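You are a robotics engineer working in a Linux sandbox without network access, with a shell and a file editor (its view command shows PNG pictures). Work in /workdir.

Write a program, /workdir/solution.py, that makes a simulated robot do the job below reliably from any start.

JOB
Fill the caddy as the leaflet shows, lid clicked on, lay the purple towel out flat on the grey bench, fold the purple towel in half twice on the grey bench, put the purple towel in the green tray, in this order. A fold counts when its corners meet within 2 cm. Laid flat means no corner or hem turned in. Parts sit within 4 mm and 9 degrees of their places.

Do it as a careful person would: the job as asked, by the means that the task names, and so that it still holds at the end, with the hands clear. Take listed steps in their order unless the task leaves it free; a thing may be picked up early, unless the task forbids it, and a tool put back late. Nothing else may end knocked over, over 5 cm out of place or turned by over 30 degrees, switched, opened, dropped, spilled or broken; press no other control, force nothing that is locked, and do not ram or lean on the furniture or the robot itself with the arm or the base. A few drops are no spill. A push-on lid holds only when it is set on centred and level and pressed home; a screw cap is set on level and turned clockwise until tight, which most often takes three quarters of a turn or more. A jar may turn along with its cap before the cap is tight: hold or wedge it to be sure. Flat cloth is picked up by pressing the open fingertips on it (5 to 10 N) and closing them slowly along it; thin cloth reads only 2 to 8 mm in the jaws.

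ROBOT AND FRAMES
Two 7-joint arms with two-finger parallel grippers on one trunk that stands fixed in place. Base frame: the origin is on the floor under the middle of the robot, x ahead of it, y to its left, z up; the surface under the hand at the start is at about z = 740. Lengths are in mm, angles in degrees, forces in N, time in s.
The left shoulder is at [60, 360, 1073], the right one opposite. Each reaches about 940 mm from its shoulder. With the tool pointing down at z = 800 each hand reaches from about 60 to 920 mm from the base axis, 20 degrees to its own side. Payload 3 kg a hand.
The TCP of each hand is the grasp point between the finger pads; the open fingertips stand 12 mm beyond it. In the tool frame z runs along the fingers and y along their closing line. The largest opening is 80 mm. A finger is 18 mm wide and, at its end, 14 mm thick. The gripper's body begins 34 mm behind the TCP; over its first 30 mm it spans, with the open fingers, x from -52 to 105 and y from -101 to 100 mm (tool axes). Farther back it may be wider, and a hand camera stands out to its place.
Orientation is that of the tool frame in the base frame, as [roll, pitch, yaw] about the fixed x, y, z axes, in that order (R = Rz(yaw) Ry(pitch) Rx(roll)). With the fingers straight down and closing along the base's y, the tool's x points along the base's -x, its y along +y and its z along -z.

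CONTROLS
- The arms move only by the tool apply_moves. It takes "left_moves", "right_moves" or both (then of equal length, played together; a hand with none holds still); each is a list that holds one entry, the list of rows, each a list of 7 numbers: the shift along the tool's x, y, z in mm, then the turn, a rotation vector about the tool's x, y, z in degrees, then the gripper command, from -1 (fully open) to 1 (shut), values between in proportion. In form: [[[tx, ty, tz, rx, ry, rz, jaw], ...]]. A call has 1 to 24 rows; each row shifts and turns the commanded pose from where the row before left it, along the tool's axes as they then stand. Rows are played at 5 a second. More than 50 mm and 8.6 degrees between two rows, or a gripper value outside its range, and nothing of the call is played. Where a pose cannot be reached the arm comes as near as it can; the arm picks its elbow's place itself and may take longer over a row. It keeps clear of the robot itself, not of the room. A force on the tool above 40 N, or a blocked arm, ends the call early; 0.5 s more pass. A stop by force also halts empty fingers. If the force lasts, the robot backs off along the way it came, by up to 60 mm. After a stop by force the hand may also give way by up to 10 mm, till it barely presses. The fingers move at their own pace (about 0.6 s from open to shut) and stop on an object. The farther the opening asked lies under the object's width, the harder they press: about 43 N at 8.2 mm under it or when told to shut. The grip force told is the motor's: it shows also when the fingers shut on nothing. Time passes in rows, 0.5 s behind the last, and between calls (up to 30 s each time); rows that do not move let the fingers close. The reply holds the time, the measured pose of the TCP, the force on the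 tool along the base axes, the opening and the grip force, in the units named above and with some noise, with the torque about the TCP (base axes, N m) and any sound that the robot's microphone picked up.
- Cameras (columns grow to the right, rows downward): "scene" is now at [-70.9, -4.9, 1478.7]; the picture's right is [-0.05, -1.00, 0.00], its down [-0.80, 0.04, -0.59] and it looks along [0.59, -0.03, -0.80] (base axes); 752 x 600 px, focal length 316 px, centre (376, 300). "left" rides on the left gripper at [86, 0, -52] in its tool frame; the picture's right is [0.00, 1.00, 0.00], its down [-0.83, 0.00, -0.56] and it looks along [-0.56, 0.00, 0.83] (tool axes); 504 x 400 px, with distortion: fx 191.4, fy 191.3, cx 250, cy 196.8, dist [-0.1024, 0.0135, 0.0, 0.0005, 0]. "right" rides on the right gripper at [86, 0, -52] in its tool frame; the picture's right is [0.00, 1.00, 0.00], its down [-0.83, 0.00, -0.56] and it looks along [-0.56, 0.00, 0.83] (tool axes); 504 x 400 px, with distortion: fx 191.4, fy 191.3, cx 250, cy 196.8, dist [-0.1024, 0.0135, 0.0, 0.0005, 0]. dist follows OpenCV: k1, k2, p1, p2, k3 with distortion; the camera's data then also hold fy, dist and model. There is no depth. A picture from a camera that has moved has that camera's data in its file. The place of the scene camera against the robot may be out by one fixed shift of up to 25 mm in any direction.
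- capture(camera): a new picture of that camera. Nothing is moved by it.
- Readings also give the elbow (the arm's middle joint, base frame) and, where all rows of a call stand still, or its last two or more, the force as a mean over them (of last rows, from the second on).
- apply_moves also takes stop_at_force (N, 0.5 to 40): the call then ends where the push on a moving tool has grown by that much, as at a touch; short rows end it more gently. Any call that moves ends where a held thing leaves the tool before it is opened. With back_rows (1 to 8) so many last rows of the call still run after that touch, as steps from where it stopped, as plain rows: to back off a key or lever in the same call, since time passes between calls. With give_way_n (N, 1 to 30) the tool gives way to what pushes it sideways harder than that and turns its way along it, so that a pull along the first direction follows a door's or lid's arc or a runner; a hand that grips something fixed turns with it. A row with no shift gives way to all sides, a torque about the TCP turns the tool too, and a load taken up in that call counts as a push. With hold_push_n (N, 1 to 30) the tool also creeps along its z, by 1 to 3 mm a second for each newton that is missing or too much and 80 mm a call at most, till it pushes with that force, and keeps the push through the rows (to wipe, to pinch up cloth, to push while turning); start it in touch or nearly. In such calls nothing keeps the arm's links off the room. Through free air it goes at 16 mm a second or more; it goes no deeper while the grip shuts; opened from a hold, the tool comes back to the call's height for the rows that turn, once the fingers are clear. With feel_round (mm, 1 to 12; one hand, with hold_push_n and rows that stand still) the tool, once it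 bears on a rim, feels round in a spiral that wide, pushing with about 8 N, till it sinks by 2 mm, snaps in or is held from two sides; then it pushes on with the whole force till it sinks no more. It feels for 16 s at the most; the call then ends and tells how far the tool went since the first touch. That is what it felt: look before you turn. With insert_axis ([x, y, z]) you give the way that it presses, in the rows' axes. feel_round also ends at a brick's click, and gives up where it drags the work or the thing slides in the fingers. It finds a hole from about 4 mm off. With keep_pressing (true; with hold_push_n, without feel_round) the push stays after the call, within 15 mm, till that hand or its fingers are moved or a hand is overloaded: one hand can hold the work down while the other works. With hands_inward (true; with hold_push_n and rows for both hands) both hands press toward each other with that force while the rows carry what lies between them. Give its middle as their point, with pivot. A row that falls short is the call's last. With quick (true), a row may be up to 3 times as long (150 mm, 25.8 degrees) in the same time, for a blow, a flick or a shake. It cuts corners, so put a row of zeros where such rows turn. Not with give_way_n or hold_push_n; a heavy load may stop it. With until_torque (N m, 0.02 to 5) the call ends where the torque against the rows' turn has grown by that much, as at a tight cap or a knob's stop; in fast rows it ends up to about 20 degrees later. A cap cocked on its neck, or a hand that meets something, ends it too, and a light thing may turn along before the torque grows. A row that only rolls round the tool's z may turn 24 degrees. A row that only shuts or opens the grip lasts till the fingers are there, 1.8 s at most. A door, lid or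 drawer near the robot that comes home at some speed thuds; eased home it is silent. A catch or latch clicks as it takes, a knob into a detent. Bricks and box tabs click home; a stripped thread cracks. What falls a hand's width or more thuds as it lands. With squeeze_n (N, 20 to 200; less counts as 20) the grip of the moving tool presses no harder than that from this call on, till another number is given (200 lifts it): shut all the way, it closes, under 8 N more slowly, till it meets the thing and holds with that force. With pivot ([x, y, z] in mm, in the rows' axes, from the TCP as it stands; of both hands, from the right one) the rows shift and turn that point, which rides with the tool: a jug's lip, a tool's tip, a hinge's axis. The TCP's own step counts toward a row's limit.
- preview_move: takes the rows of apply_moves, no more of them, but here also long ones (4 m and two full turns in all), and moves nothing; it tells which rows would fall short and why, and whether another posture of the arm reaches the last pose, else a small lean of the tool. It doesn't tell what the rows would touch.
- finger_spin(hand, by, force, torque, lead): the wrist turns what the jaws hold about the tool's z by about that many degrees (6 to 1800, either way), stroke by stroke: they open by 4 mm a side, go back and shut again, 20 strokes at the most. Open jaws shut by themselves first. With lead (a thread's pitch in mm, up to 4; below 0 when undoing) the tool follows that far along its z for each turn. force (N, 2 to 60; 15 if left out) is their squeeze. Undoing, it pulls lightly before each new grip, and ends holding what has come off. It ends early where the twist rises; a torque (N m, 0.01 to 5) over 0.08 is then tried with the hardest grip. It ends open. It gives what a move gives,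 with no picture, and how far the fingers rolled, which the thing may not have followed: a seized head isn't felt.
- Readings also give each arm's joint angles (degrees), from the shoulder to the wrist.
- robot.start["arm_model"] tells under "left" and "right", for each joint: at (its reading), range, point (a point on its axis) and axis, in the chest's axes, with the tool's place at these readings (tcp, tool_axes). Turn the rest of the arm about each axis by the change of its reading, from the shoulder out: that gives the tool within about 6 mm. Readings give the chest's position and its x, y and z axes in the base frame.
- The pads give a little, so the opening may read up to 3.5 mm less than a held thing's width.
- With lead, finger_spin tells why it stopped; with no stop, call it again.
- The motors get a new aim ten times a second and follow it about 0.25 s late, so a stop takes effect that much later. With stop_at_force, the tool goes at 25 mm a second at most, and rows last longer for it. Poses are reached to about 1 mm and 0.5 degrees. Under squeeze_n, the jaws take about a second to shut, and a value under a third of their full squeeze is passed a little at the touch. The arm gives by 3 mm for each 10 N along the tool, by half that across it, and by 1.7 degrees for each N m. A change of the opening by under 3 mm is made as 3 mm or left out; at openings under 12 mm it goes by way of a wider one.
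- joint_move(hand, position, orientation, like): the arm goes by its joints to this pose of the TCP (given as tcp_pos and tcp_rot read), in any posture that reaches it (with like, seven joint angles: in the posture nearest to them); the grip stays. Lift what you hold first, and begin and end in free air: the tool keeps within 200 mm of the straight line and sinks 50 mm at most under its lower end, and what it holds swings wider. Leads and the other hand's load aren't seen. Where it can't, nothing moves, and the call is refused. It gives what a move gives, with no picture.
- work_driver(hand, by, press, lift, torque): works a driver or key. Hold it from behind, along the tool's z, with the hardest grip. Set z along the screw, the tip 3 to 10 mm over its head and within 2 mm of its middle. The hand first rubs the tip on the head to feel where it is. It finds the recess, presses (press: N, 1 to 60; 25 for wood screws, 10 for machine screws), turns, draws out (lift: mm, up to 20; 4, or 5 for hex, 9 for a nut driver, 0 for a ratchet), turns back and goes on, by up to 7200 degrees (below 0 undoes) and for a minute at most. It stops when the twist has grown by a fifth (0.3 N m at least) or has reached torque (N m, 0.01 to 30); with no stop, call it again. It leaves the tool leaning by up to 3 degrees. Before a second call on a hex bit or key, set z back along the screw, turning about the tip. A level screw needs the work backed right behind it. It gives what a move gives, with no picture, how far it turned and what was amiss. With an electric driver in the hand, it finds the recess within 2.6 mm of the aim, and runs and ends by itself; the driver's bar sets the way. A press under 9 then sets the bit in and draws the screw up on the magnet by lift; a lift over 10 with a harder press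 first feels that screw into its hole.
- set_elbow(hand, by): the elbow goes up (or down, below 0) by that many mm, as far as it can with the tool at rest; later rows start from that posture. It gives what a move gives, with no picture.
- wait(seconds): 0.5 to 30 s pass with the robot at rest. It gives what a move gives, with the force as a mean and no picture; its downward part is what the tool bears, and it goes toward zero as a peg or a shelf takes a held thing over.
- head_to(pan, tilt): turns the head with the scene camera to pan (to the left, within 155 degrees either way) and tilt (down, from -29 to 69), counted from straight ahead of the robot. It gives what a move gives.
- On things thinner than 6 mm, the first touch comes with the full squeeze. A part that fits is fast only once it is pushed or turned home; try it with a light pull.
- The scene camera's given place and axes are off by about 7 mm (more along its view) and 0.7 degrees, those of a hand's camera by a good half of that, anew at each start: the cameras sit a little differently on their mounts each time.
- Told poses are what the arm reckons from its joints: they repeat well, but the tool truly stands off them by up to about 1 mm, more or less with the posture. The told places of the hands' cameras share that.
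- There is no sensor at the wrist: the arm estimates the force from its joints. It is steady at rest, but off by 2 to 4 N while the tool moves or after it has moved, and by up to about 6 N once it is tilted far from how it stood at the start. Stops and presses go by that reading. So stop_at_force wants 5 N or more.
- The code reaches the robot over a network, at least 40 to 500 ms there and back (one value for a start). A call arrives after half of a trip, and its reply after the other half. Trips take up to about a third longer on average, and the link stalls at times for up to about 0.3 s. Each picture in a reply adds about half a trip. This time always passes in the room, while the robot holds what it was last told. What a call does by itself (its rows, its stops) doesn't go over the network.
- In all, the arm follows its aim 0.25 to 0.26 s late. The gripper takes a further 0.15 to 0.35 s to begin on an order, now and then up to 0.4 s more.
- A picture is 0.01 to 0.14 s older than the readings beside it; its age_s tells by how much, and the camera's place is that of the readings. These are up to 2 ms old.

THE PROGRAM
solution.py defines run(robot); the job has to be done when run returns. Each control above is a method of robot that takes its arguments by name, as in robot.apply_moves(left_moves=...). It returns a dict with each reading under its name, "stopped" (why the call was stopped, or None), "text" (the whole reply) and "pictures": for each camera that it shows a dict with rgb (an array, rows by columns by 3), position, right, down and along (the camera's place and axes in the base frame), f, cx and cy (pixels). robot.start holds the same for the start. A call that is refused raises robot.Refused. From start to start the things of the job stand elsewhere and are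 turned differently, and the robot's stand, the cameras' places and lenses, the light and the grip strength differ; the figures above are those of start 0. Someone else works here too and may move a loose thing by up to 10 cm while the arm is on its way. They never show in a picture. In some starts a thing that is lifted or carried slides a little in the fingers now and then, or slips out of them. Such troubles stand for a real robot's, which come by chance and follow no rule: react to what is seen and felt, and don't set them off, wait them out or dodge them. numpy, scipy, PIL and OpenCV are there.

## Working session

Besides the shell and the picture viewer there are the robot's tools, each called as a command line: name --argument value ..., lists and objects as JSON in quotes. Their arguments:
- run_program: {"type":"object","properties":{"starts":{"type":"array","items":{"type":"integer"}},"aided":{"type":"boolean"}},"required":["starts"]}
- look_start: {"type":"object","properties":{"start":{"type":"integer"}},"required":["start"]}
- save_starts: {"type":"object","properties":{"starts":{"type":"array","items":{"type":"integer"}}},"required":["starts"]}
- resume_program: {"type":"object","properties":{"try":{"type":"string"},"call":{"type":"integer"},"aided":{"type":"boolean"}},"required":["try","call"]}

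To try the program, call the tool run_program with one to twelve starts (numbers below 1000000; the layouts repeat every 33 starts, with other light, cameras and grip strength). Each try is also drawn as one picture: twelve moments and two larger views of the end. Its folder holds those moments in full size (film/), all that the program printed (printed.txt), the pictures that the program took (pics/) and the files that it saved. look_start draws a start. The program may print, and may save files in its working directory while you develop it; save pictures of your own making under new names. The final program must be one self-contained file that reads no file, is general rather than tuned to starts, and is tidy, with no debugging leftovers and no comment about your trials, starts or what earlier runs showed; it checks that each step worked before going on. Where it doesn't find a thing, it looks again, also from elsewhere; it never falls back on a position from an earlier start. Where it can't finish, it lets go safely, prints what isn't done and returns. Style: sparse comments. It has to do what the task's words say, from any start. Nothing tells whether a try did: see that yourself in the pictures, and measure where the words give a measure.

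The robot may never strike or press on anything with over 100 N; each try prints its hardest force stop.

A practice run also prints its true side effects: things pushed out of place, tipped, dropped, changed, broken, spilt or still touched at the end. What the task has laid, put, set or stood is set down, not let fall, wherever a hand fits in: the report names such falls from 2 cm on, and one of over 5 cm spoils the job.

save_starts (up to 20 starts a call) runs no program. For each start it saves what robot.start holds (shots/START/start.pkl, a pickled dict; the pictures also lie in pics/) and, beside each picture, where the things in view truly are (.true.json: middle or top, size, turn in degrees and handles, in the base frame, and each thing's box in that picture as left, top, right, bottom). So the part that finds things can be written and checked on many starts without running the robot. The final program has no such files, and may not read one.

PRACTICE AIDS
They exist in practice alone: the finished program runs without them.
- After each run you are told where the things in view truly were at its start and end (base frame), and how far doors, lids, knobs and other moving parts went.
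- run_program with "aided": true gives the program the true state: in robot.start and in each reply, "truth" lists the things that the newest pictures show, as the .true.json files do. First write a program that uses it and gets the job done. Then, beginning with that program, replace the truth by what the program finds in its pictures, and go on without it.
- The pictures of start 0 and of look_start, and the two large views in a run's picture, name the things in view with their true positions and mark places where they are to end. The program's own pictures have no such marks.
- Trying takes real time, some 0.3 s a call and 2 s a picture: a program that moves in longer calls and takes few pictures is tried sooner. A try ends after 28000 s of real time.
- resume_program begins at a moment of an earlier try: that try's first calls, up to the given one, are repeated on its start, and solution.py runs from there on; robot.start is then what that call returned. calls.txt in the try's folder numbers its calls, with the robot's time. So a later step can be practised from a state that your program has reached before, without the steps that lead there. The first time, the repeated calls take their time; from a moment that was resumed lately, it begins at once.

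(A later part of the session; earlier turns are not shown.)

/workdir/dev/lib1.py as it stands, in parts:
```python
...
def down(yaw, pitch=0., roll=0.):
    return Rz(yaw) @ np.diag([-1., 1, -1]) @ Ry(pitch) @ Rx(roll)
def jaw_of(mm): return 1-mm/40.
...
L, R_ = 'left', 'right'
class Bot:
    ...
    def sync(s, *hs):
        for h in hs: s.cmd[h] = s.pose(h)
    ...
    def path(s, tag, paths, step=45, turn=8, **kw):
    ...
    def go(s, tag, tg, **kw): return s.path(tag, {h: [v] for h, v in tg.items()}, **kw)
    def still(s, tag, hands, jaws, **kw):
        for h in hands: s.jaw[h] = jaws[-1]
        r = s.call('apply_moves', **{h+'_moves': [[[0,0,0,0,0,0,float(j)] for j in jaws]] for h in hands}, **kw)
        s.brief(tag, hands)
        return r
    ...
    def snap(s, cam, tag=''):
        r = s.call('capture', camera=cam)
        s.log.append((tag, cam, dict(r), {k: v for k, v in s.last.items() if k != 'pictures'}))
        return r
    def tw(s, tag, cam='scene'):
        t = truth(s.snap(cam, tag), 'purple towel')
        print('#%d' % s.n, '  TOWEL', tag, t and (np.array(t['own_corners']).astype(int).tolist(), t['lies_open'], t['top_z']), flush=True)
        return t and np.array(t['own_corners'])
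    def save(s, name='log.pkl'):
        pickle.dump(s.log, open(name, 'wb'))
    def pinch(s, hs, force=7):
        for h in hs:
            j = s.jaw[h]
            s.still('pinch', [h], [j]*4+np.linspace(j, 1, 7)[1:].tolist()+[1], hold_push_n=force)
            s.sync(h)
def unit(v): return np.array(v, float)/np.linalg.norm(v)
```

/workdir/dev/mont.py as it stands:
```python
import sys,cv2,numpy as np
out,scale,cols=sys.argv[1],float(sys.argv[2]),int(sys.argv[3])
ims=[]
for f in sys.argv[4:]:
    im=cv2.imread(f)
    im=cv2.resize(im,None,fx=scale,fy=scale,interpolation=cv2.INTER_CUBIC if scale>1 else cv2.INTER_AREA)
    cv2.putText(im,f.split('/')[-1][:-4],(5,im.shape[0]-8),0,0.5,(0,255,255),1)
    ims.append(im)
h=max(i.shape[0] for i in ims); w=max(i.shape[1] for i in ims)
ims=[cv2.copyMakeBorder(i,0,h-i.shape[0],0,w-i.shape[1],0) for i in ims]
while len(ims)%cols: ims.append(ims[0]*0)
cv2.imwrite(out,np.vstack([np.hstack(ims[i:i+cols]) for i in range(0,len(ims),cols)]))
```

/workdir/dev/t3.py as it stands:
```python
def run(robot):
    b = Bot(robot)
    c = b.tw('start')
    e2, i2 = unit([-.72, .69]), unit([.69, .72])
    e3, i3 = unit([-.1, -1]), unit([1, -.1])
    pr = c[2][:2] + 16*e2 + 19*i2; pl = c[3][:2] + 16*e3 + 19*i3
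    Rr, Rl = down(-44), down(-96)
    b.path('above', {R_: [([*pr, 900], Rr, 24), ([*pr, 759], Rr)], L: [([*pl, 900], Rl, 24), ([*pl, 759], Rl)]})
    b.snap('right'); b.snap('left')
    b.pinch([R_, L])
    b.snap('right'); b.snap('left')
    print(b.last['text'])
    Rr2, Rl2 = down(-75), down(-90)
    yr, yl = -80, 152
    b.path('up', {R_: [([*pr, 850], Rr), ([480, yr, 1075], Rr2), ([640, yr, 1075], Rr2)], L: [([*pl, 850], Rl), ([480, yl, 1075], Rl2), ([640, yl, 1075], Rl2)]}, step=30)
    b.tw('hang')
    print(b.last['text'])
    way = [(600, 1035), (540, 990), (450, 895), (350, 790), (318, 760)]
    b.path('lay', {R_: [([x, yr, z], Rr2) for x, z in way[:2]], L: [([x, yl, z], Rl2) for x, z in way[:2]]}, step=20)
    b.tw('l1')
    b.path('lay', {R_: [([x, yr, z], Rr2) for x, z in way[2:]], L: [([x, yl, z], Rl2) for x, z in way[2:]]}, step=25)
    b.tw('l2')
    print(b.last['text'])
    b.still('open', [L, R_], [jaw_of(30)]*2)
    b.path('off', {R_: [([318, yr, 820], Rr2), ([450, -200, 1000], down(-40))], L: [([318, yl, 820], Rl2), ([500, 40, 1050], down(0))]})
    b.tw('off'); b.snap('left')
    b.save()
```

run_program --starts '[13]' --aided true

```text
start 13: the program ran to its end; ended at 29 s after 18 calls; force stops 0; side effects: none; picture: runs/006_start13/film.png
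truly, at the start (base frame, mm): hand cream jar middle [453.0, -173.0, 765.0], turned -90.0 degrees; nail oil bottle middle [373.0, -287.0, 781.0], turned 59.0 degrees; sanding block middle [327.0, -433.0, 752.0], turned -169.0 degrees; nail file middle [316.0, -275.0, 805.0], turned -90.0 degrees; cuticle stick middle [317.0, -312.0, 805.0], turned -90.0 degrees; dotting pen middle [318.0, -352.0, 806.0], turned -90.0 degrees; dusting brush middle [400.0, -344.0, 787.0], turned 45.0 degrees; cream jar lid middle [373.0, -170.0, 754.0], turned -9.0 degrees; purple towel middle [444.0, 48.0, 754.0], its own corners [[460.0, 60.0, 743.0], [557.0, -28.0, 746.0], [390.0, -109.0, 743.0], [325.0, 146.0, 743.0]], 48% lying open; grey bench top [648.0, 52.0, 740.0], turned -90.0 degrees; green tray top [441.0, 337.0, 744.0], turned -73.0 degrees; wooden caddy middle [558.0, -253.0, 762.0], turned -90.0 degrees; green tray middle [441.0, 337.0, 749.0], turned -73.0 degrees; caddy work board middle [453.0, -253.0, 755.0], turned -90.0 degrees; caddy leaflet middle [769.0, -17.0, 873.0], turned -84.0 degrees; laundry bin middle [805.0, -369.0, 770.0], turned -88.0 degrees
truly, at the end (base frame, mm): hand cream jar middle [453.0, -173.0, 765.0], turned -90.0 degrees; nail oil bottle middle [373.0, -287.0, 781.0], turned 59.0 degrees; sanding block middle [327.0, -433.0, 752.0], turned -169.0 degrees; nail file middle [316.0, -275.0, 805.0], turned -90.0 degrees; cuticle stick middle [317.0, -312.0, 805.0], turned -90.0 degrees; dotting pen middle [318.0, -352.0, 806.0], turned -90.0 degrees; dusting brush middle [400.0, -344.0, 787.0], turned 45.0 degrees; cream jar lid middle [373.0, -170.0, 754.0], turned -9.0 degrees; purple towel middle [443.0, 49.0, 753.0], its own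 corners [[460.0, 60.0, 743.0], [557.0, -28.0, 746.0], [388.0, -109.0, 743.0], [318.0, 147.0, 743.0]], 49% lying open; grey bench top [648.0, 52.0, 740.0], turned -90.0 degrees; green tray top [441.0, 337.0, 744.0], turned -73.0 degrees; caddy work board middle [453.0, -253.0, 755.0], turned -90.0 degrees; wooden caddy middle [558.0, -253.0, 762.0], turned -90.0 degrees; caddy leaflet middle [769.0, -17.0, 873.0], turned -84.0 degrees; green tray middle [441.0, 337.0, 749.0], turned -73.0 degrees
asp_force: 23.4
left_joint angles: [18.6, 12.1, 0.9, 102.5, 0.2, 65.8, -70.6]
left_elbow: [199.0, 311.9, 1365.1]
right_tcp_pos: [639.9, -78.9, 1072.5]
right_tcp_rot: [-179.7, 0.0, 105.3]
right_wrist_force: [-0.9, -1.6, 1.1]
right_wrist_torque: [0.18, -0.16, 0.01]
right_finger_gap: 0.0
right_grasp_force: 23.3
right_joint angles: [6.1, 18.3, 22.6, 95.4, -7.4, 68.1, 105.2]
right_elbow: [227.2, -310.1, 1348.9]
left joints allow a turn about the tool's z of: [140.0, -190.0]
right joints allow a turn about the tool's z of: [10.0, -340.0]
chest position: [-0.3, -0.1, 1073.1]
chest axes: [[1.0, 0.0, 0.0003], [0.0, 1.0, -0.0001], [-0.0003, 0.0001, 1.0]]
#11 lay t=20.1  | r p[540.2, -79.5, 987.5] e[0.2, 0.5, -2.5] f[0.3, -1.3, 0.3] gap 0.0 gf 23 | l p[540.3, 152.3, 988.2] e[0.3, 0.3, -1.8] f[1.6, -0.5, 1.3] gap 0.0 gf 23 real 48
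#12   TOWEL l1 ([[460, 60, 743], [557, -28, 746], [388, -109, 743], [318, 147, 743]], 0.49, 781.0)
#13 lay t=23.8  | r p[316.8, -80.6, 758.3] e[-1.2, -0.6, -1.7] f[-0.5, -1.0, 0.1] gap 0.0 gf 24 | l p[316.8, 152.1, 759.5] e[-1.2, 0.1, -0.5] f[0.1, -1.2, 2.1] gap 0.0 gf 24 real 53
#14   TOWEL l2 ([[460, 60, 743], [557, -28, 746], [388, -109, 743], [318, 147, 743]], 0.49, 781.0)
t: 23.8
left_tcp_pos: [316.8, 152.1, 759.5]
left_tcp_rot: [-179.7, 0.2, 90.1]
left_wrist_force: [0.1, -1.2, 2.1]
left_wrist_torque: [0.24, 0.25, 0.1]
left_finger_gap: 0.0
left_grasp_force: 24.0
left_joint angles: [36.1, 16.6, 0.7, 164.6, -7.3, -1.1, -45.8]
left_elbow: [195.9, 259.0, 1352.1]
right_tcp_pos: [316.8, -80.6, 758.3]
right_tcp_rot: [-179.8, 0.1, 105.2]
right_wrist_force: [-0.5, -1.0, 0.1]
right_wrist_torque: [0.31, -0.05, 0.14]
right_finger_gap: 0.0
right_grasp_force: 24.0
right_joint angles: [50.4, 19.6, -1.4, 156.4, 6.9, 4.2, 116.9]
right_elbow: [178.9, -220.1, 1343.1]
left joints allow a turn about the tool's z of: [210.0, -220.0]
right joints allow a turn about the tool's z of: [50.0, -360.0]
chest position: [-0.1, -0.2, 1073.1]
chest axes: [[1.0, 0.0, 0.0001], [0.0, 1.0, 0.0], [-0.0001, 0.0, 1.0]]
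#15 open t=25.5  | l p[317.0, 152.1, 759.6] e[-1.0, 0.1, -0.4] f[0.1, -1.2, 2.1] gap 30.0 gf 0 | r p[317.3, -80.9, 758.1] e[-0.7, -0.9, -1.9] f[-0.1, -1.4, -0.1] gap 30.0 gf 0 real 56
#16 off t=28.9  | r p[450.0, -199.7, 997.9] e[0.0, 0.3, -2.1] f[-0.1, 0.5, -1.3] gap 30.0 gf 0 | l p[501.8, 41.3, 1049.2] e[1.8, 1.3, -0.8] f[-1.1, -0.3, 0.0] gap 30.0 gf 0 real 60
#17   TOWEL off ([[460, 60, 743], [557, -28, 746], [388, -109, 743], [318, 147, 743]], 0.49, 781.0)
```

```bash
cd /workdir; d=$(ls -d runs/* | tail -1); echo $d; grep -E "^#|!|joint angles" $d/printed.txt; python3 dev/mont.py pics/a.png 0.65 4 $(ls $d/pics/*.png | grep -v -E "/00[01]_")
```

```text
runs/006_start13
#1   TOWEL start ([[460, 60, 743], [557, -28, 746], [390, -109, 743], [325, 146, 743]], 0.48, 782.0)
#2 above t=4.4  | r p[391.7, -84.3, 758.5] e[0.1, -0.1, -0.5] f[-0.5, -2.5, 1.7] gap 24.0 gf 0 | l p[341.9, 128.1, 759.7] e[-0.4, -0.1, 0.7] f[-0.7, 0.9, 1.0] gap 24.0 gf 0 real 8
#5 pinch t=9.1  | r p[392.2, -84.1, 756.1] e[0.6, 0.1, -2.9] f[2.1, -1.3, 7.8] gap 0.0 gf 23 real 24
#6 pinch t=12.9  | l p[342.7, 128.3, 756.1] e[0.4, 0.1, -2.9] f[0.4, 0.1, 7.2] gap 0.0 gf 23 real 35
left_joint angles: [36.5, 19.3, 0.5, 158.7, -10.1, 1.9, -49.2]
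right_joint angles: [22.1, 24.8, 12.0, 146.1, -27.7, 10.7, 104.4]
#9 up t=17.8  | r p[639.9, -78.9, 1072.5] e[-0.1, 1.1, -2.5] f[-0.9, -1.6, 1.1] gap 0.0 gf 23 | l p[641.0, 153.7, 1072.0] e[1.0, 1.7, -3.0] f[-1.7, 1.1, -0.1] gap 0.0 gf 23 real 44
#10   TOWEL hang ([[460, 60, 743], [557, -28, 746], [388, -109, 743], [318, 147, 743]], 0.49, 781.0)
left_joint angles: [18.6, 12.1, 0.9, 102.5, 0.2, 65.8, -70.6]
right_joint angles: [6.1, 18.3, 22.6, 95.4, -7.4, 68.1, 105.2]
#11 lay t=20.1  | r p[540.2, -79.5, 987.5] e[0.2, 0.5, -2.5] f[0.3, -1.3, 0.3] gap 0.0 gf 23 | l p[540.3, 152.3, 988.2] e[0.3, 0.3, -1.8] f[1.6, -0.5, 1.3] gap 0.0 gf 23 real 48
#12   TOWEL l1 ([[460, 60, 743], [557, -28, 746], [388, -109, 743], [318, 147, 743]], 0.49, 781.0)
#13 lay t=23.8  | r p[316.8, -80.6, 758.3] e[-1.2, -0.6, -1.7] f[-0.5, -1.0, 0.1] gap 0.0 gf 24 | l p[316.8, 152.1, 759.5] e[-1.2, 0.1, -0.5] f[0.1, -1.2, 2.1] gap 0.0 gf 24 real 53
#14   TOWEL l2 ([[460, 60, 743], [557, -28, 746], [388, -109, 743], [318, 147, 743]], 0.49, 781.0)
left_joint angles: [36.1, 16.6, 0.7, 164.6, -7.3, -1.1, -45.8]
right_joint angles: [50.4, 19.6, -1.4, 156.4, 6.9, 4.2, 116.9]
#15 open t=25.5  | l p[317.0, 152.1, 759.6] e[-1.0, 0.1, -0.4] f[0.1, -1.2, 2.1] gap 30.0 gf 0 | r p[317.3, -80.9, 758.1] e[-0.7, -0.9, -1.9] f[-0.1, -1.4, -0.1] gap 30.0 gf 0 real 56
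#16 off t=28.9  | r p[450.0, -199.7, 997.9] e[0.0, 0.3, -2.1] f[-0.1, 0.5, -1.3] gap 30.0 gf 0 | l p[501.8, 41.3, 1049.2] e[1.8, 1.3, -0.8] f[-1.1, -0.3, 0.0] gap 30.0 gf 0 real 60
#17   TOWEL off ([[460, 60, 743], [557, -28, 746], [388, -109, 743], [318, 147, 743]], 0.49, 781.0)
```

View /workdir/pics/a.png

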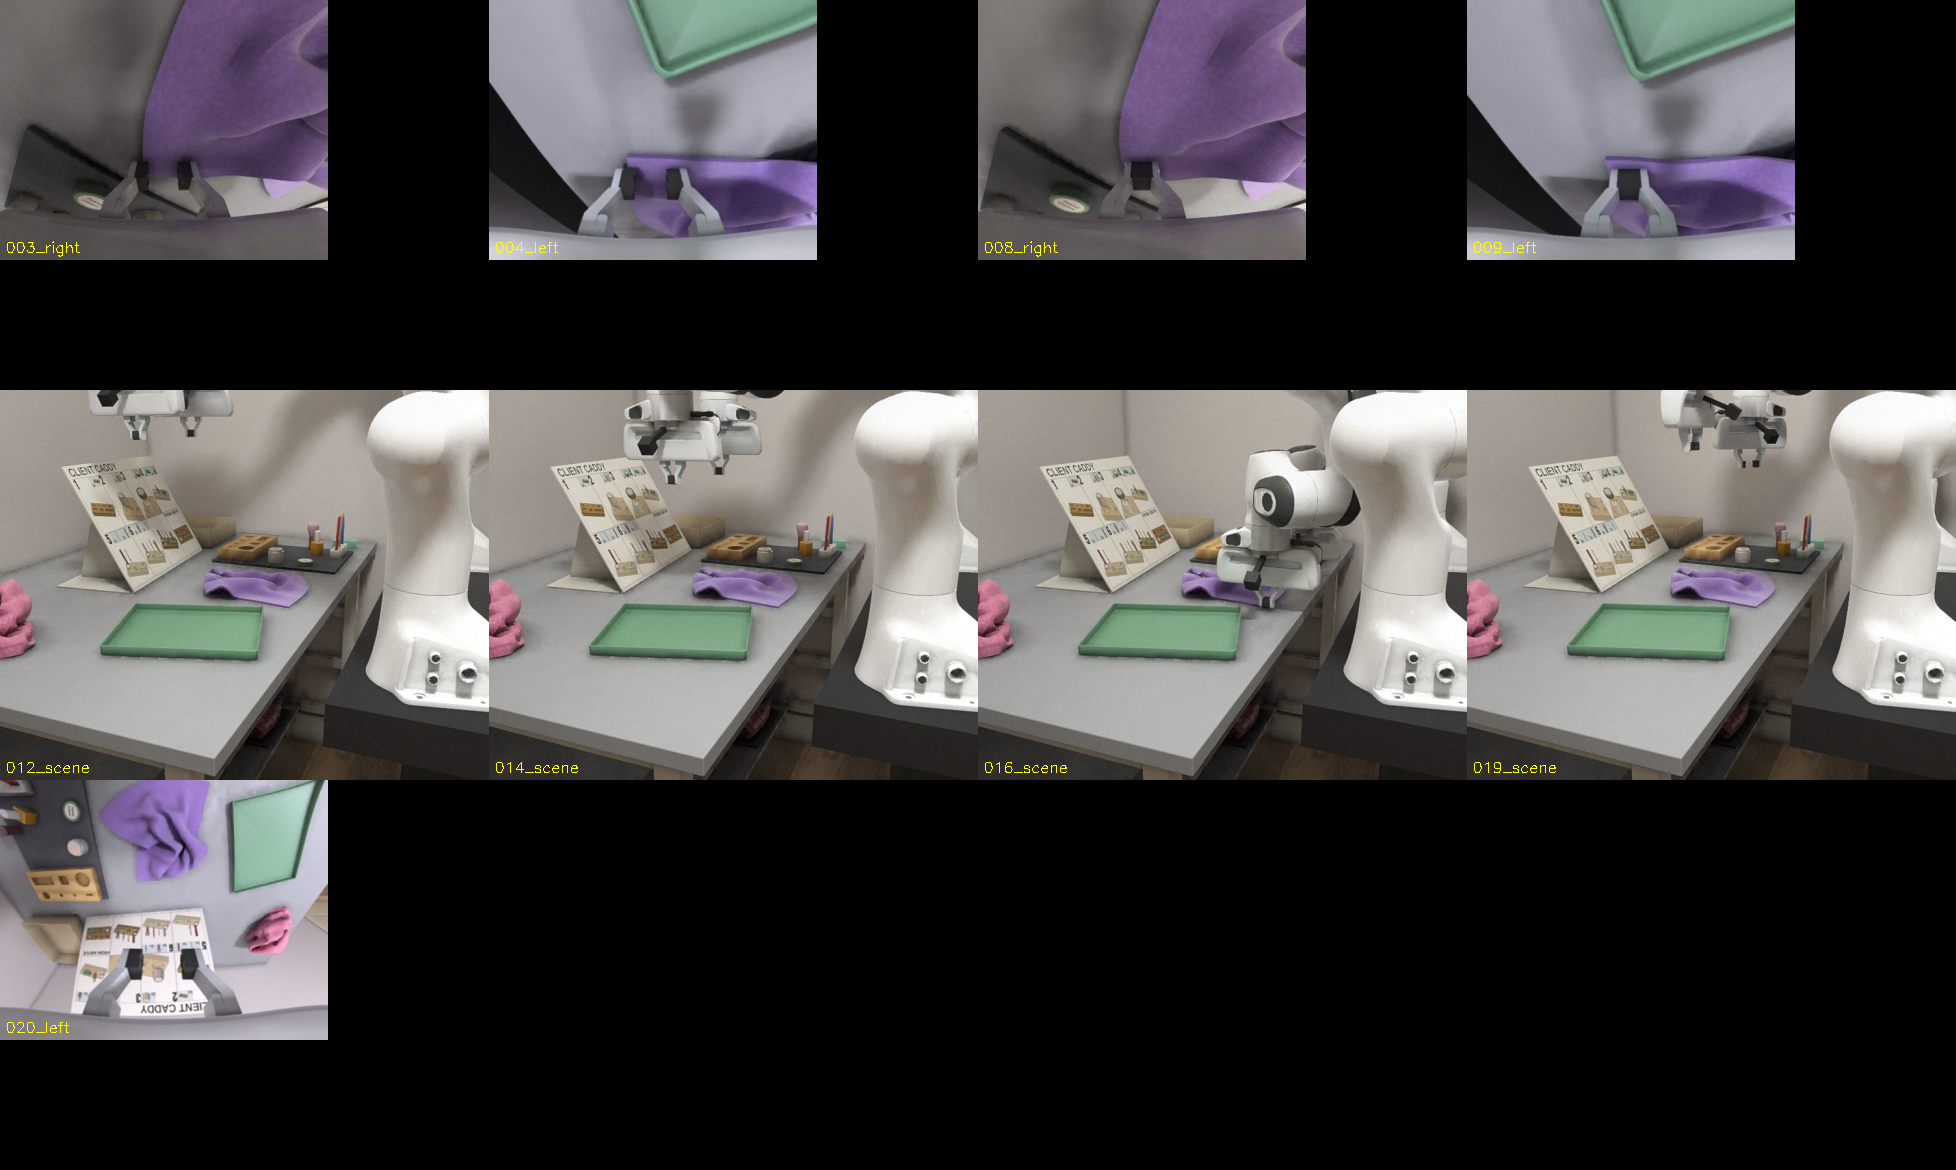

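```bash
cd /workdir && python3 - <<'E'
s=open('dev/lib1.py').read()
s=s.replace("""    def pinch(s, hs, force=7):""","""    def pinch(s, hs, force=7, n=10):""").replace("np.linspace(j, 1, 7)","np.linspace(j, 1, n+1)").replace("            s.sync(h)\n","            s.sync(h); s.cmd[h][0][2] -= 0.3*force\n")
open('dev/lib1.py','w').write(s)
s=open('dev/t3.py').read()
s=s.replace("19*i2","25*i2").replace("19*i3","25*i3").replace("Rr, 24)","Rr, 40)").replace("Rl, 24)","Rl, 40)").replace("    print(b.last['text'])\n","")
s=s.replace("    b.snap('right'); b.snap('left')\n    b.pinch","    b.pinch")
s=s.replace("    Rr2, Rl2 =","    if min(b.last['left_finger_gap'], b.last['right_finger_gap']) < 1: return\n    Rr2, Rl2 =")
s=s.replace("jaw_of(30)","jaw_of(40)")
open('dev/t3.py','w').write(s)
E
cat dev/lib1.py dev/t3.py > solution.py
```

```text
(no output)
```

run_program --starts '[13]' --aided true

```text
start 13: the program ran to its end; ended at 31 s after 16 calls; force stops 0; side effects: none; picture: runs/007_start13/film.png
truly, at the start (base frame, mm): hand cream jar middle [453.0, -173.0, 765.0], turned -90.0 degrees; nail oil bottle middle [373.0, -287.0, 781.0], turned 59.0 degrees; sanding block middle [327.0, -433.0, 752.0], turned -169.0 degrees; nail file middle [316.0, -275.0, 805.0], turned -90.0 degrees; cuticle stick middle [317.0, -312.0, 805.0], turned -90.0 degrees; dotting pen middle [318.0, -352.0, 806.0], turned -90.0 degrees; dusting brush middle [400.0, -344.0, 787.0], turned 45.0 degrees; cream jar lid middle [373.0, -170.0, 754.0], turned -9.0 degrees; purple towel middle [444.0, 48.0, 754.0], its own corners [[460.0, 60.0, 743.0], [557.0, -28.0, 746.0], [390.0, -109.0, 743.0], [325.0, 146.0, 743.0]], 48% lying open; grey bench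 top [648.0, 52.0, 740.0], turned -90.0 degrees; green tray top [441.0, 337.0, 744.0], turned -73.0 degrees; wooden caddy middle [558.0, -253.0, 762.0], turned -90.0 degrees; green tray middle [441.0, 337.0, 749.0], turned -73.0 degrees; caddy work board middle [453.0, -253.0, 755.0], turned -90.0 degrees; caddy leaflet middle [769.0, -17.0, 873.0], turned -84.0 degrees; laundry bin middle [805.0, -369.0, 770.0], turned -88.0 degrees
truly, at the end (base frame, mm): hand cream jar middle [453.0, -173.0, 765.0], turned -90.0 degrees; nail oil bottle middle [373.0, -287.0, 781.0], turned 59.0 degrees; sanding block middle [327.0, -433.0, 752.0], turned -169.0 degrees; nail file middle [316.0, -275.0, 805.0], turned -90.0 degrees; cuticle stick middle [317.0, -312.0, 805.0], turned -90.0 degrees; dotting pen middle [318.0, -352.0, 806.0], turned -90.0 degrees; dusting brush middle [400.0, -344.0, 787.0], turned 45.0 degrees; cream jar lid middle [373.0, -170.0, 754.0], turned -9.0 degrees; purple towel middle [438.0, 35.0, 743.0], its own corners [[605.0, 176.0, 744.0], [596.0, -101.0, 745.0], [285.0, -107.0, 743.0], [274.0, 161.0, 743.0]], 97% lying open; grey bench top [648.0, 52.0, 740.0], turned -90.0 degrees; green tray top [441.0, 337.0, 744.0], turned -73.0 degrees; caddy work board middle [453.0, -253.0, 755.0], turned -90.0 degrees; wooden caddy middle [558.0, -253.0, 762.0], turned -90.0 degrees; caddy leaflet middle [769.0, -17.0, 873.0], turned -84.0 degrees; green tray middle [441.0, 337.0, 749.0], turned -73.0 degrees
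#1   TOWEL start ([[460, 60, 743], [557, -28, 746], [390, -109, 743], [325, 146, 743]], 0.48, 782.0)
#2 above t=4.4  | r p[395.6, -79.4, 758.6] e[-0.1, 0.5, -0.4] f[0.5, -2.0, 0.8] gap 40.0 gf 0 | l p[347.6, 127.6, 759.1] e[-0.7, 0.0, 0.1] f[-1.2, 0.6, 1.1] gap 40.0 gf 0 real 8
#3 pinch t=8.9  | r p[396.1, -79.6, 756.1] e[0.4, 0.3, -2.9] f[0.5, -2.0, 6.8] gap 4.1 gf 30 real 24
#4 pinch t=14.5  | l p[348.5, 127.1, 756.5] e[0.2, -0.5, -2.5] f[0.7, 2.2, 8.0] gap 4.6 gf 20 real 49
#7 up t=19.5  | r p[640.1, -77.5, 1074.6] e[0.1, 2.5, -0.4] f[0.4, -1.1, -2.1] gap 3.9 gf 30 | l p[640.4, 152.0, 1073.7] e[0.4, 0.0, -1.3] f[-0.3, -0.9, 0.8] gap 4.5 gf 20 real 75
#8   TOWEL hang ([[629, 176, 772], [635, -91, 771], [644, -96, 1060], [629, 159, 1045]], 0.11, 1071.0)
#9 lay t=21.8  | r p[539.1, -78.8, 989.3] e[-0.9, 1.2, -0.7] f[-0.7, -0.9, 1.2] gap 3.9 gf 30 | l p[539.7, 152.5, 989.3] e[-0.3, 0.5, -0.7] f[1.7, -1.9, 1.9] gap 4.5 gf 20 real 86
#10   TOWEL l1 ([[619, 176, 744], [606, -98, 745], [543, -97, 975], [528, 159, 961]], 0.28, 987.0)
#11 lay t=25.5  | r p[317.3, -80.3, 760.6] e[-0.7, -0.3, 0.6] f[-0.1, -0.6, 0.2] gap 3.9 gf 30 | l p[317.5, 152.4, 760.4] e[-0.5, 0.4, 0.4] f[0.2, -3.3, 2.3] gap 4.5 gf 19 real 100
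#12   TOWEL l2 ([[605, 176, 744], [596, -101, 745], [321, -98, 746], [301, 161, 743]], 0.91, 758.0)
#13 open t=27.1  | l p[317.7, 152.5, 760.3] e[-0.3, 0.5, 0.3] f[0.0, -0.7, 2.0] gap 39.5 gf 0 | r p[317.3, -80.3, 760.7] e[-0.7, -0.3, 0.7] f[-0.5, -2.5, 0.5] gap 39.9 gf 0 real 106
#14 off t=30.7  | r p[449.8, -199.1, 1000.8] e[-0.2, 0.9, 0.8] f[1.1, -1.2, -0.4] gap 39.9 gf 0 | l p[499.4, 40.1, 1050.5] e[-0.6, 0.1, 0.5] f[-1.7, -0.2, 0.6] gap 39.5 gf 0 real 112
#15   TOWEL off ([[605, 176, 744], [596, -101, 745], [285, -107, 743], [274, 161, 743]], 0.97, 756.0)
```

```bash
cd /workdir; d=$(ls -d runs/* | tail -1); echo $d; python3 dev/mont.py pics/a.png 0.65 4 $(ls $d/pics/*.png | grep -v -E "/00[01]_")
```

```text
runs/007_start13
```

View /workdir/pics/a.png

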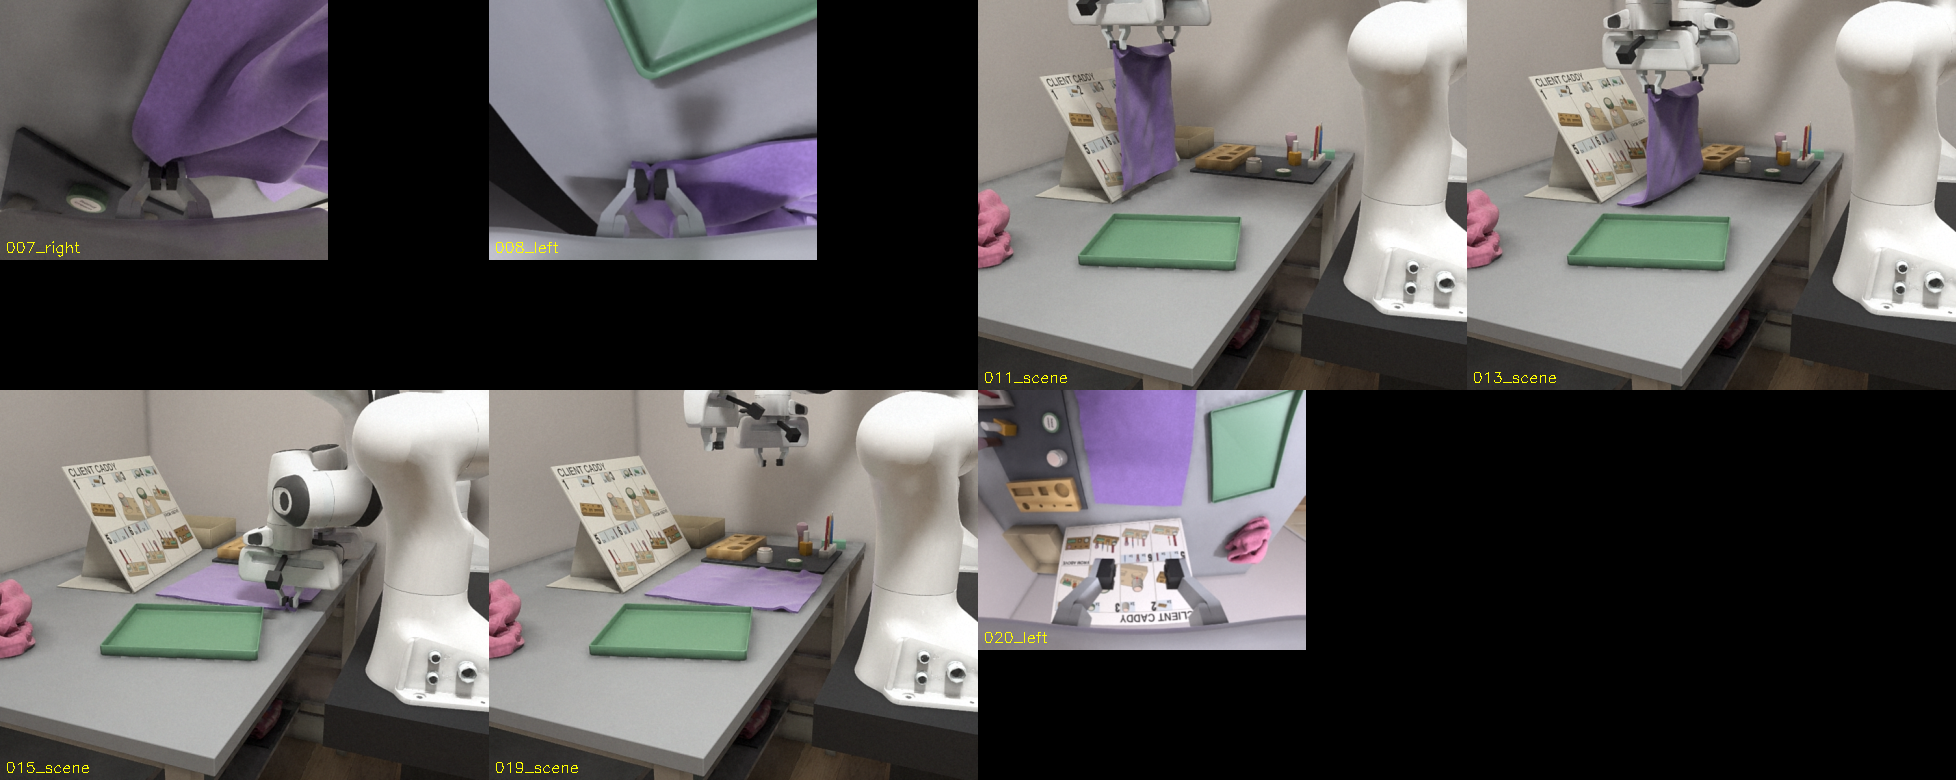

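```bash
cd /workdir && cat > dev/t4.py <<'E'
def run(robot):
    b = Bot(robot)
    c = b.tw('start')[:, :2]
    b.go('look', {L: ([420, 40, 1080], down(0)), R_: ([450, -300, 1050], down(-60))}); b.snap('left')
    u = unit(c[0]+c[1]-c[2]-c[3]); v = np.array([-u[1], u[0]])
    pr, pl = c[1]-25*u+18*v, c[0]-25*u-18*v
    qr, ql = c[2]+38*u+18*v, c[3]+38*u-18*v
    Rr, Rl = down(-85), down(-90)
    b.path('above', {R_: [([*pr, 900], Rr, 40), ([*pr, 759], Rr)], L: [([*pl, 900], Rl, 40), ([*pl, 759], Rl)]})
    b.pinch([R_, L])
    b.tw('pinched'); b.snap('right'); b.snap('left')
    if min(b.last['left_finger_gap'], b.last['right_finger_gap']) < 1: return
    way = [(0.08, 790), (.3, 850), (.55, 875), (.8, 830), (1, 775), (1, 763)]
    Rr2 = down(-75)
    b.path('fold', {R_: [([*(pr+(qr-pr)*f), z], Rr if f < .5 else Rr2) for f, z in way[:3]], L: [([*(pl+(ql-pl)*f), z], Rl) for f, z in way[:3]]}, step=25)
    b.tw('mid'); b.snap('left')
    b.path('fold', {R_: [([*(pr+(qr-pr)*f), z], Rr if f < .5 else Rr2) for f, z in way[3:]], L: [([*(pl+(ql-pl)*f), z], Rl) for f, z in way[3:]]}, step=20)
    b.tw('down'); b.snap('right'); b.snap('left')
    b.still('open', [L, R_], [jaw_of(30)]*2)
    b.tw('open'); b.snap('left')
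    b.path('off', {R_: [([*(qr-35*u), 775], Rr2), ([*(qr-45*u), 820], Rr2), ([450, -250, 1000], down(-40))], L: [([*(ql-35*u), 775], Rl), ([*(ql-45*u), 820], Rl), ([420, 40, 950], down(0))]}, step=30)
    b.tw('off'); b.snap('left')
    b.save()
E
cat dev/lib1.py dev/t4.py > solution.py
```

```text
(no output)
```

resume_program --try "runs/007_start13" --call 14 --aided true

```text
start 13: the program ran to its end; ended at 64 s after 22 calls; force stops 0; side effects: none; picture: runs/008_start13/film.png
truly, at the start (base frame, mm): hand cream jar middle [453.0, -173.0, 765.0], turned -90.0 degrees; nail oil bottle middle [373.0, -287.0, 781.0], turned 59.0 degrees; sanding block middle [327.0, -433.0, 752.0], turned -169.0 degrees; nail file middle [316.0, -275.0, 805.0], turned -90.0 degrees; cuticle stick middle [317.0, -312.0, 805.0], turned -90.0 degrees; dotting pen middle [318.0, -352.0, 806.0], turned -90.0 degrees; dusting brush middle [400.0, -344.0, 787.0], turned 45.0 degrees; cream jar lid middle [373.0, -170.0, 754.0], turned -9.0 degrees; purple towel middle [444.0, 48.0, 754.0], its own corners [[460.0, 60.0, 743.0], [557.0, -28.0, 746.0], [390.0, -109.0, 743.0], [325.0, 146.0, 743.0]], 48% lying open; grey bench top [648.0, 52.0, 740.0], turned -90.0 degrees; green tray top [441.0, 337.0, 744.0], turned -73.0 degrees; wooden caddy middle [558.0, -253.0, 762.0], turned -90.0 degrees; green tray middle [441.0, 337.0, 749.0], turned -73.0 degrees; caddy work board middle [453.0, -253.0, 755.0], turned -90.0 degrees; caddy leaflet middle [769.0, -17.0, 873.0], turned -84.0 degrees; laundry bin middle [805.0, -369.0, 770.0], turned -88.0 degrees
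truly, at the end (base frame, mm): hand cream jar middle [453.0, -173.0, 765.0], turned -90.0 degrees; nail oil bottle middle [373.0, -287.0, 781.0], turned 59.0 degrees; sanding block middle [327.0, -433.0, 752.0], turned -169.0 degrees; nail file middle [316.0, -275.0, 805.0], turned -90.0 degrees; cuticle stick middle [317.0, -312.0, 805.0], turned -90.0 degrees; dotting pen middle [318.0, -352.0, 806.0], turned -90.0 degrees; dusting brush middle [400.0, -344.0, 787.0], turned 45.0 degrees; cream jar lid middle [373.0, -170.0, 754.0], turned -9.0 degrees; purple towel middle [355.0, 29.0, 747.0], its own corners [[254.0, 154.0, 743.0], [274.0, -109.0, 759.0], [291.0, -107.0, 743.0], [286.0, 165.0, 743.0]], 52% lying open; grey bench top [648.0, 52.0, 740.0], turned -90.0 degrees; green tray top [441.0, 337.0, 744.0], turned -73.0 degrees; caddy work board middle [453.0, -253.0, 755.0], turned -90.0 degrees; wooden caddy middle [558.0, -253.0, 762.0], turned -90.0 degrees; green tray middle [441.0, 337.0, 749.0], turned -73.0 degrees; caddy leaflet middle [769.0, -17.0, 873.0], turned -84.0 degrees; laundry bin middle [805.0, -369.0, 770.0], turned -88.0 degrees
e); the commanded pose is now the measured one
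#2 look t=33.0 stopped in row 3 (right hand): the arm was blocked (forearm on something outside); the commanded pose is now the measured one | l p[462.2, 39.7, 1064.4] e[0.0, 0.0, 0.0] f[-0.3, 0.8, 1.2] gap 39.5 gf 0 | r p[449.9, -243.8, 1021.8] e[0.0, 0.0, 0.0] f[0.1, -1.8, 0.4] gap 39.9 gf 0 real 92
   ! hardest press of base, trunk or arm so far: 36 N
   ! stops so far: 1
#4 above t=37.0  | r p[571.2, -83.7, 759.2] e[0.8, 0.1, 0.2] f[0.4, -1.0, 1.7] gap 39.9 gf 0 | l p[581.8, 156.9, 759.0] e[1.2, -0.3, 0.0] f[0.1, 0.6, 1.4] gap 39.5 gf 0 real 97
   ! hardest press of base, trunk or arm so far: 36 N
   ! stops so far: 1
#5 pinch t=40.9  | r p[571.9, -82.9, 757.0] e[1.5, 0.9, -2.0] f[-1.0, -1.3, 7.1] gap 8.5 gf 24 real 110
   ! hardest press of base, trunk or arm so far: 36 N
   ! stops so far: 1
#6 pinch t=47.6  | l p[581.9, 157.0, 756.5] e[1.3, -0.2, -2.5] f[1.0, 0.6, 7.4] gap 2.6 gf 30 real 132
#7   TOWEL pinched ([[592, 167, 742], [589, -94, 742], [295, -109, 743], [295, 167, 743]], 0.89, 758.0)
   ! hardest press of base, trunk or arm so far: 36 N
   ! stops so far: 1
#10 fold t=50.9  | r p[433.0, -86.4, 875.2] e[-1.0, -0.4, 0.2] f[-0.5, -1.4, 1.2] gap 3.9 gf 30 | l p[433.4, 150.6, 874.5] e[0.2, 0.5, -0.5] f[0.9, 1.2, 0.2] gap 2.5 gf 30 real 146
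#11   TOWEL mid ([[445, 139, 837], [453, -92, 856], [295, -109, 743], [295, 167, 743]], 0.53, 872.0)
   ! hardest press of base, trunk or arm so far: 36 N
   ! stops so far: 1
#13 fold t=54.0  | r p[322.0, -88.5, 766.4] e[-0.4, -0.7, 3.4] f[-1.1, -1.2, 13.9] gap 3.9 gf 30 | l p[312.7, 145.3, 764.4] e[0.1, 1.0, 1.4] f[0.6, -0.3, 3.8] gap 2.5 gf 30 real 159
#14   TOWEL down ([[337, 136, 751], [342, -94, 751], [292, -107, 743], [291, 167, 743]], 0.46, 773.0)
   ! hardest press of base, trunk or arm so far: 36 N
   ! stops so far: 1
#17 open t=57.7  | l p[312.5, 145.3, 764.0] e[-0.1, 1.0, 1.0] f[-0.5, -1.0, 3.9] gap 30.2 gf 0 | r p[322.0, -88.2, 768.5] e[-0.4, -0.4, 5.5] f[-1.2, -0.5, 0.5] gap 29.9 gf 0 real 174
#18   TOWEL open ([[350, 136, 750], [352, -92, 753], [295, -106, 743], [304, 167, 743]], 0.45, 781.0)
   ! hardest press of base, trunk or arm so far: 36 N
   ! stops so far: 1
#20 off t=63.9  | r p[450.1, -250.7, 999.4] e[0.1, -0.7, -0.6] f[-2.0, -1.1, -1.8] gap 29.9 gf 0 | l p[421.1, 40.4, 949.4] e[1.1, 0.4, -0.6] f[-1.1, -0.3, -0.3] gap 30.5 gf 0 real 191
#21   TOWEL off ([[254, 154, 743], [274, -109, 759], [291, -107, 743], [286, 165, 743]], 0.52, 759.0)
```

```bash
cd /workdir; d=$(ls -d runs/* | tail -1); echo $d; ls $d/pics/*.png | xargs -n1 basename | tr '\n' ' '; python3 dev/mont.py pics/a.png 0.9 4 $(ls $d/pics/*.png | grep -v -E "scene|/000_")
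```

```text
runs/008_start13
021_scene.png 023_left.png 029_scene.png 030_right.png 031_left.png 033_scene.png 034_left.png 036_scene.png 037_right.png 038_left.png 040_scene.png 041_left.png 044_scene.png 045_left.png 
```

View /workdir/pics/a.png

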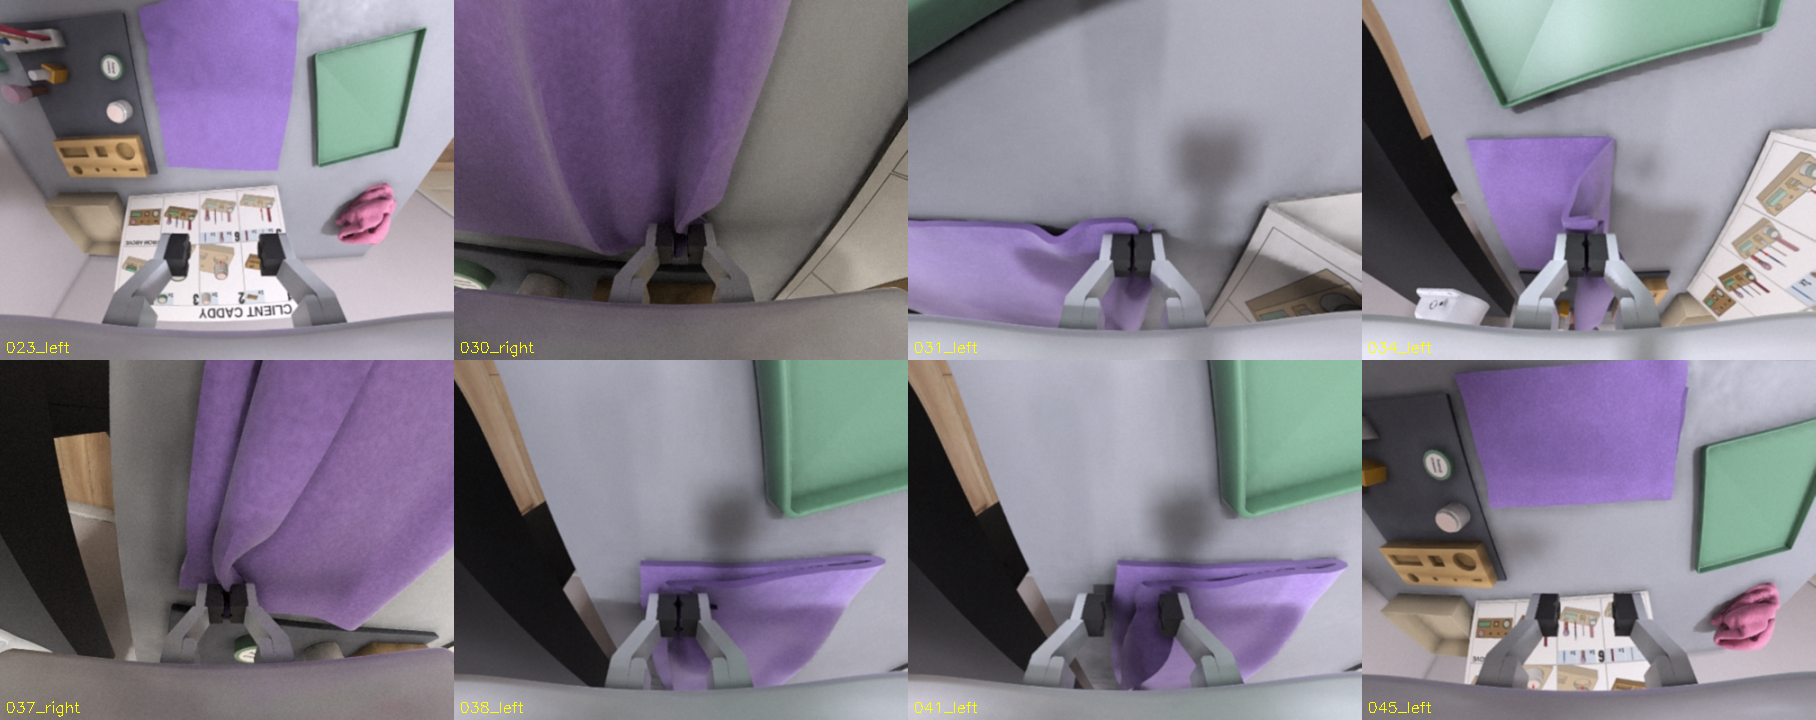

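```bash
cd /workdir; d=runs/008_start13; python3 - <<'E'
import pickle
for f in ('runs/007_start13/log.pkl','runs/008_start13/log.pkl'):
  for tag,cam,r,l in pickle.load(open(f,'rb')):
    if cam=='scene' or tag=='': print(tag,cam,l['right_tcp_pos'],l['right_joint angles'],l['right_elbow'])
E
ls $d/film; python3 dev/mont.py pics/a.png 0.8 3 $d/pics/0{21,29,33,36,40,44}_scene.png; python3 dev/mont.py pics/b.png 1 2 shots/24/pics/000_scene.png shots/9/pics/000_scene.png
```

```text
start scene [535.0, -373.2, 1030.7] [-1.8, -9.6, 0.2, 135.9, 0.0, 53.7, -1.6] [89.1, -361.1, 1398.1]
 right [396.0, -79.6, 756.1] [22.0, 25.2, 12.4, 145.2, -26.8, 11.2, 103.7] [245.8, -266.0, 1324.9]
 left [396.0, -79.6, 756.1] [22.0, 25.2, 12.4, 145.2, -26.8, 11.2, 103.7] [245.8, -266.0, 1324.9]
hang scene [640.1, -77.5, 1074.6] [6.9, 18.0, 21.9, 95.4, -7.5, 68.2, 105.3] [226.0, -308.8, 1349.9]
l1 scene [539.1, -78.8, 989.3] [7.6, 7.4, 23.3, 122.7, -4.1, 50.8, 107.9] [170.0, -312.0, 1377.0]
l2 scene [317.3, -80.3, 760.6] [51.5, 19.2, -2.3, 156.5, 7.1, 4.6, 116.9] [176.0, -219.9, 1343.9]
off scene [449.8, -199.1, 1000.8] [50.6, -18.3, -28.1, 147.3, -11.5, 49.6, 71.1] [70.9, -408.1, 1396.1]
 left [449.8, -199.1, 1000.8] [50.6, -18.3, -28.1, 147.3, -11.5, 49.6, 71.1] [70.9, -408.1, 1396.1]
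start scene [449.8, -199.1, 1000.6] [50.6, -18.3, -28.1, 147.3, -11.5, 49.6, 71.1] [70.8, -407.9, 1395.9]
 left [449.9, -243.8, 1021.8] [39.7, -22.6, -22.8, 148.3, -10.5, 53.2, 73.6] [41.0, -416.9, 1394.1]
pinched scene [571.9, -82.9, 757.1] [40.3, 37.6, -10.8, 117.6, 15.2, 25.8, 103.1] [266.2, -206.0, 1274.0]
 right [571.9, -82.9, 757.1] [40.3, 37.6, -10.8, 117.6, 15.2, 25.8, 103.1] [266.2, -206.0, 1274.0]
 left [571.9, -82.9, 757.1] [40.3, 37.6, -10.8, 117.6, 15.2, 25.8, 103.1] [266.2, -206.0, 1274.0]
mid scene [433.0, -86.4, 875.2] [51.4, 6.6, -14.7, 144.4, 3.4, 29.6, 108.8] [148.0, -283.1, 1378.2]
 left [433.0, -86.4, 875.2] [51.4, 6.6, -14.7, 144.4, 3.4, 29.6, 108.8] [148.0, -283.1, 1378.2]
down scene [322.0, -88.5, 766.4] [60.7, 18.3, -8.5, 156.3, 26.0, 6.3, 101.7] [157.0, -211.9, 1347.1]
 right [322.0, -88.5, 766.4] [60.7, 18.3, -8.5, 156.3, 26.0, 6.3, 101.7] [157.0, -211.9, 1347.1]
 left [322.0, -88.5, 766.4] [60.7, 18.3, -8.5, 156.3, 26.0, 6.3, 101.7] [157.0, -211.9, 1347.1]
open scene [322.0, -88.2, 768.5] [61.6, 17.9, -9.5, 156.4, 25.2, 6.9, 102.4] [155.0, -213.1, 1349.0]
 left [322.0, -88.2, 768.5] [61.6, 17.9, -9.5, 156.4, 25.2, 6.9, 102.4] [155.0, -213.1, 1349.0]
off scene [450.1, -250.7, 999.4] [130.7, 41.3, -116.8, 147.6, 42.0, 61.6, 23.3] [-1.9, -174.9, 1335.2]
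 left [450.1, -250.7, 999.4] [130.7, 41.3, -116.8, 147.6, 42.0, 61.6, 23.3] [-1.9, -174.9, 1335.2]
00_0s.png
01_9s.png
02_20s.png
03_26s.png
04_31s.png
05_37s.png
06_48s.png
07_51s.png
08_54s.png
09_58s.png
10_64s.png
11_64s.png
```

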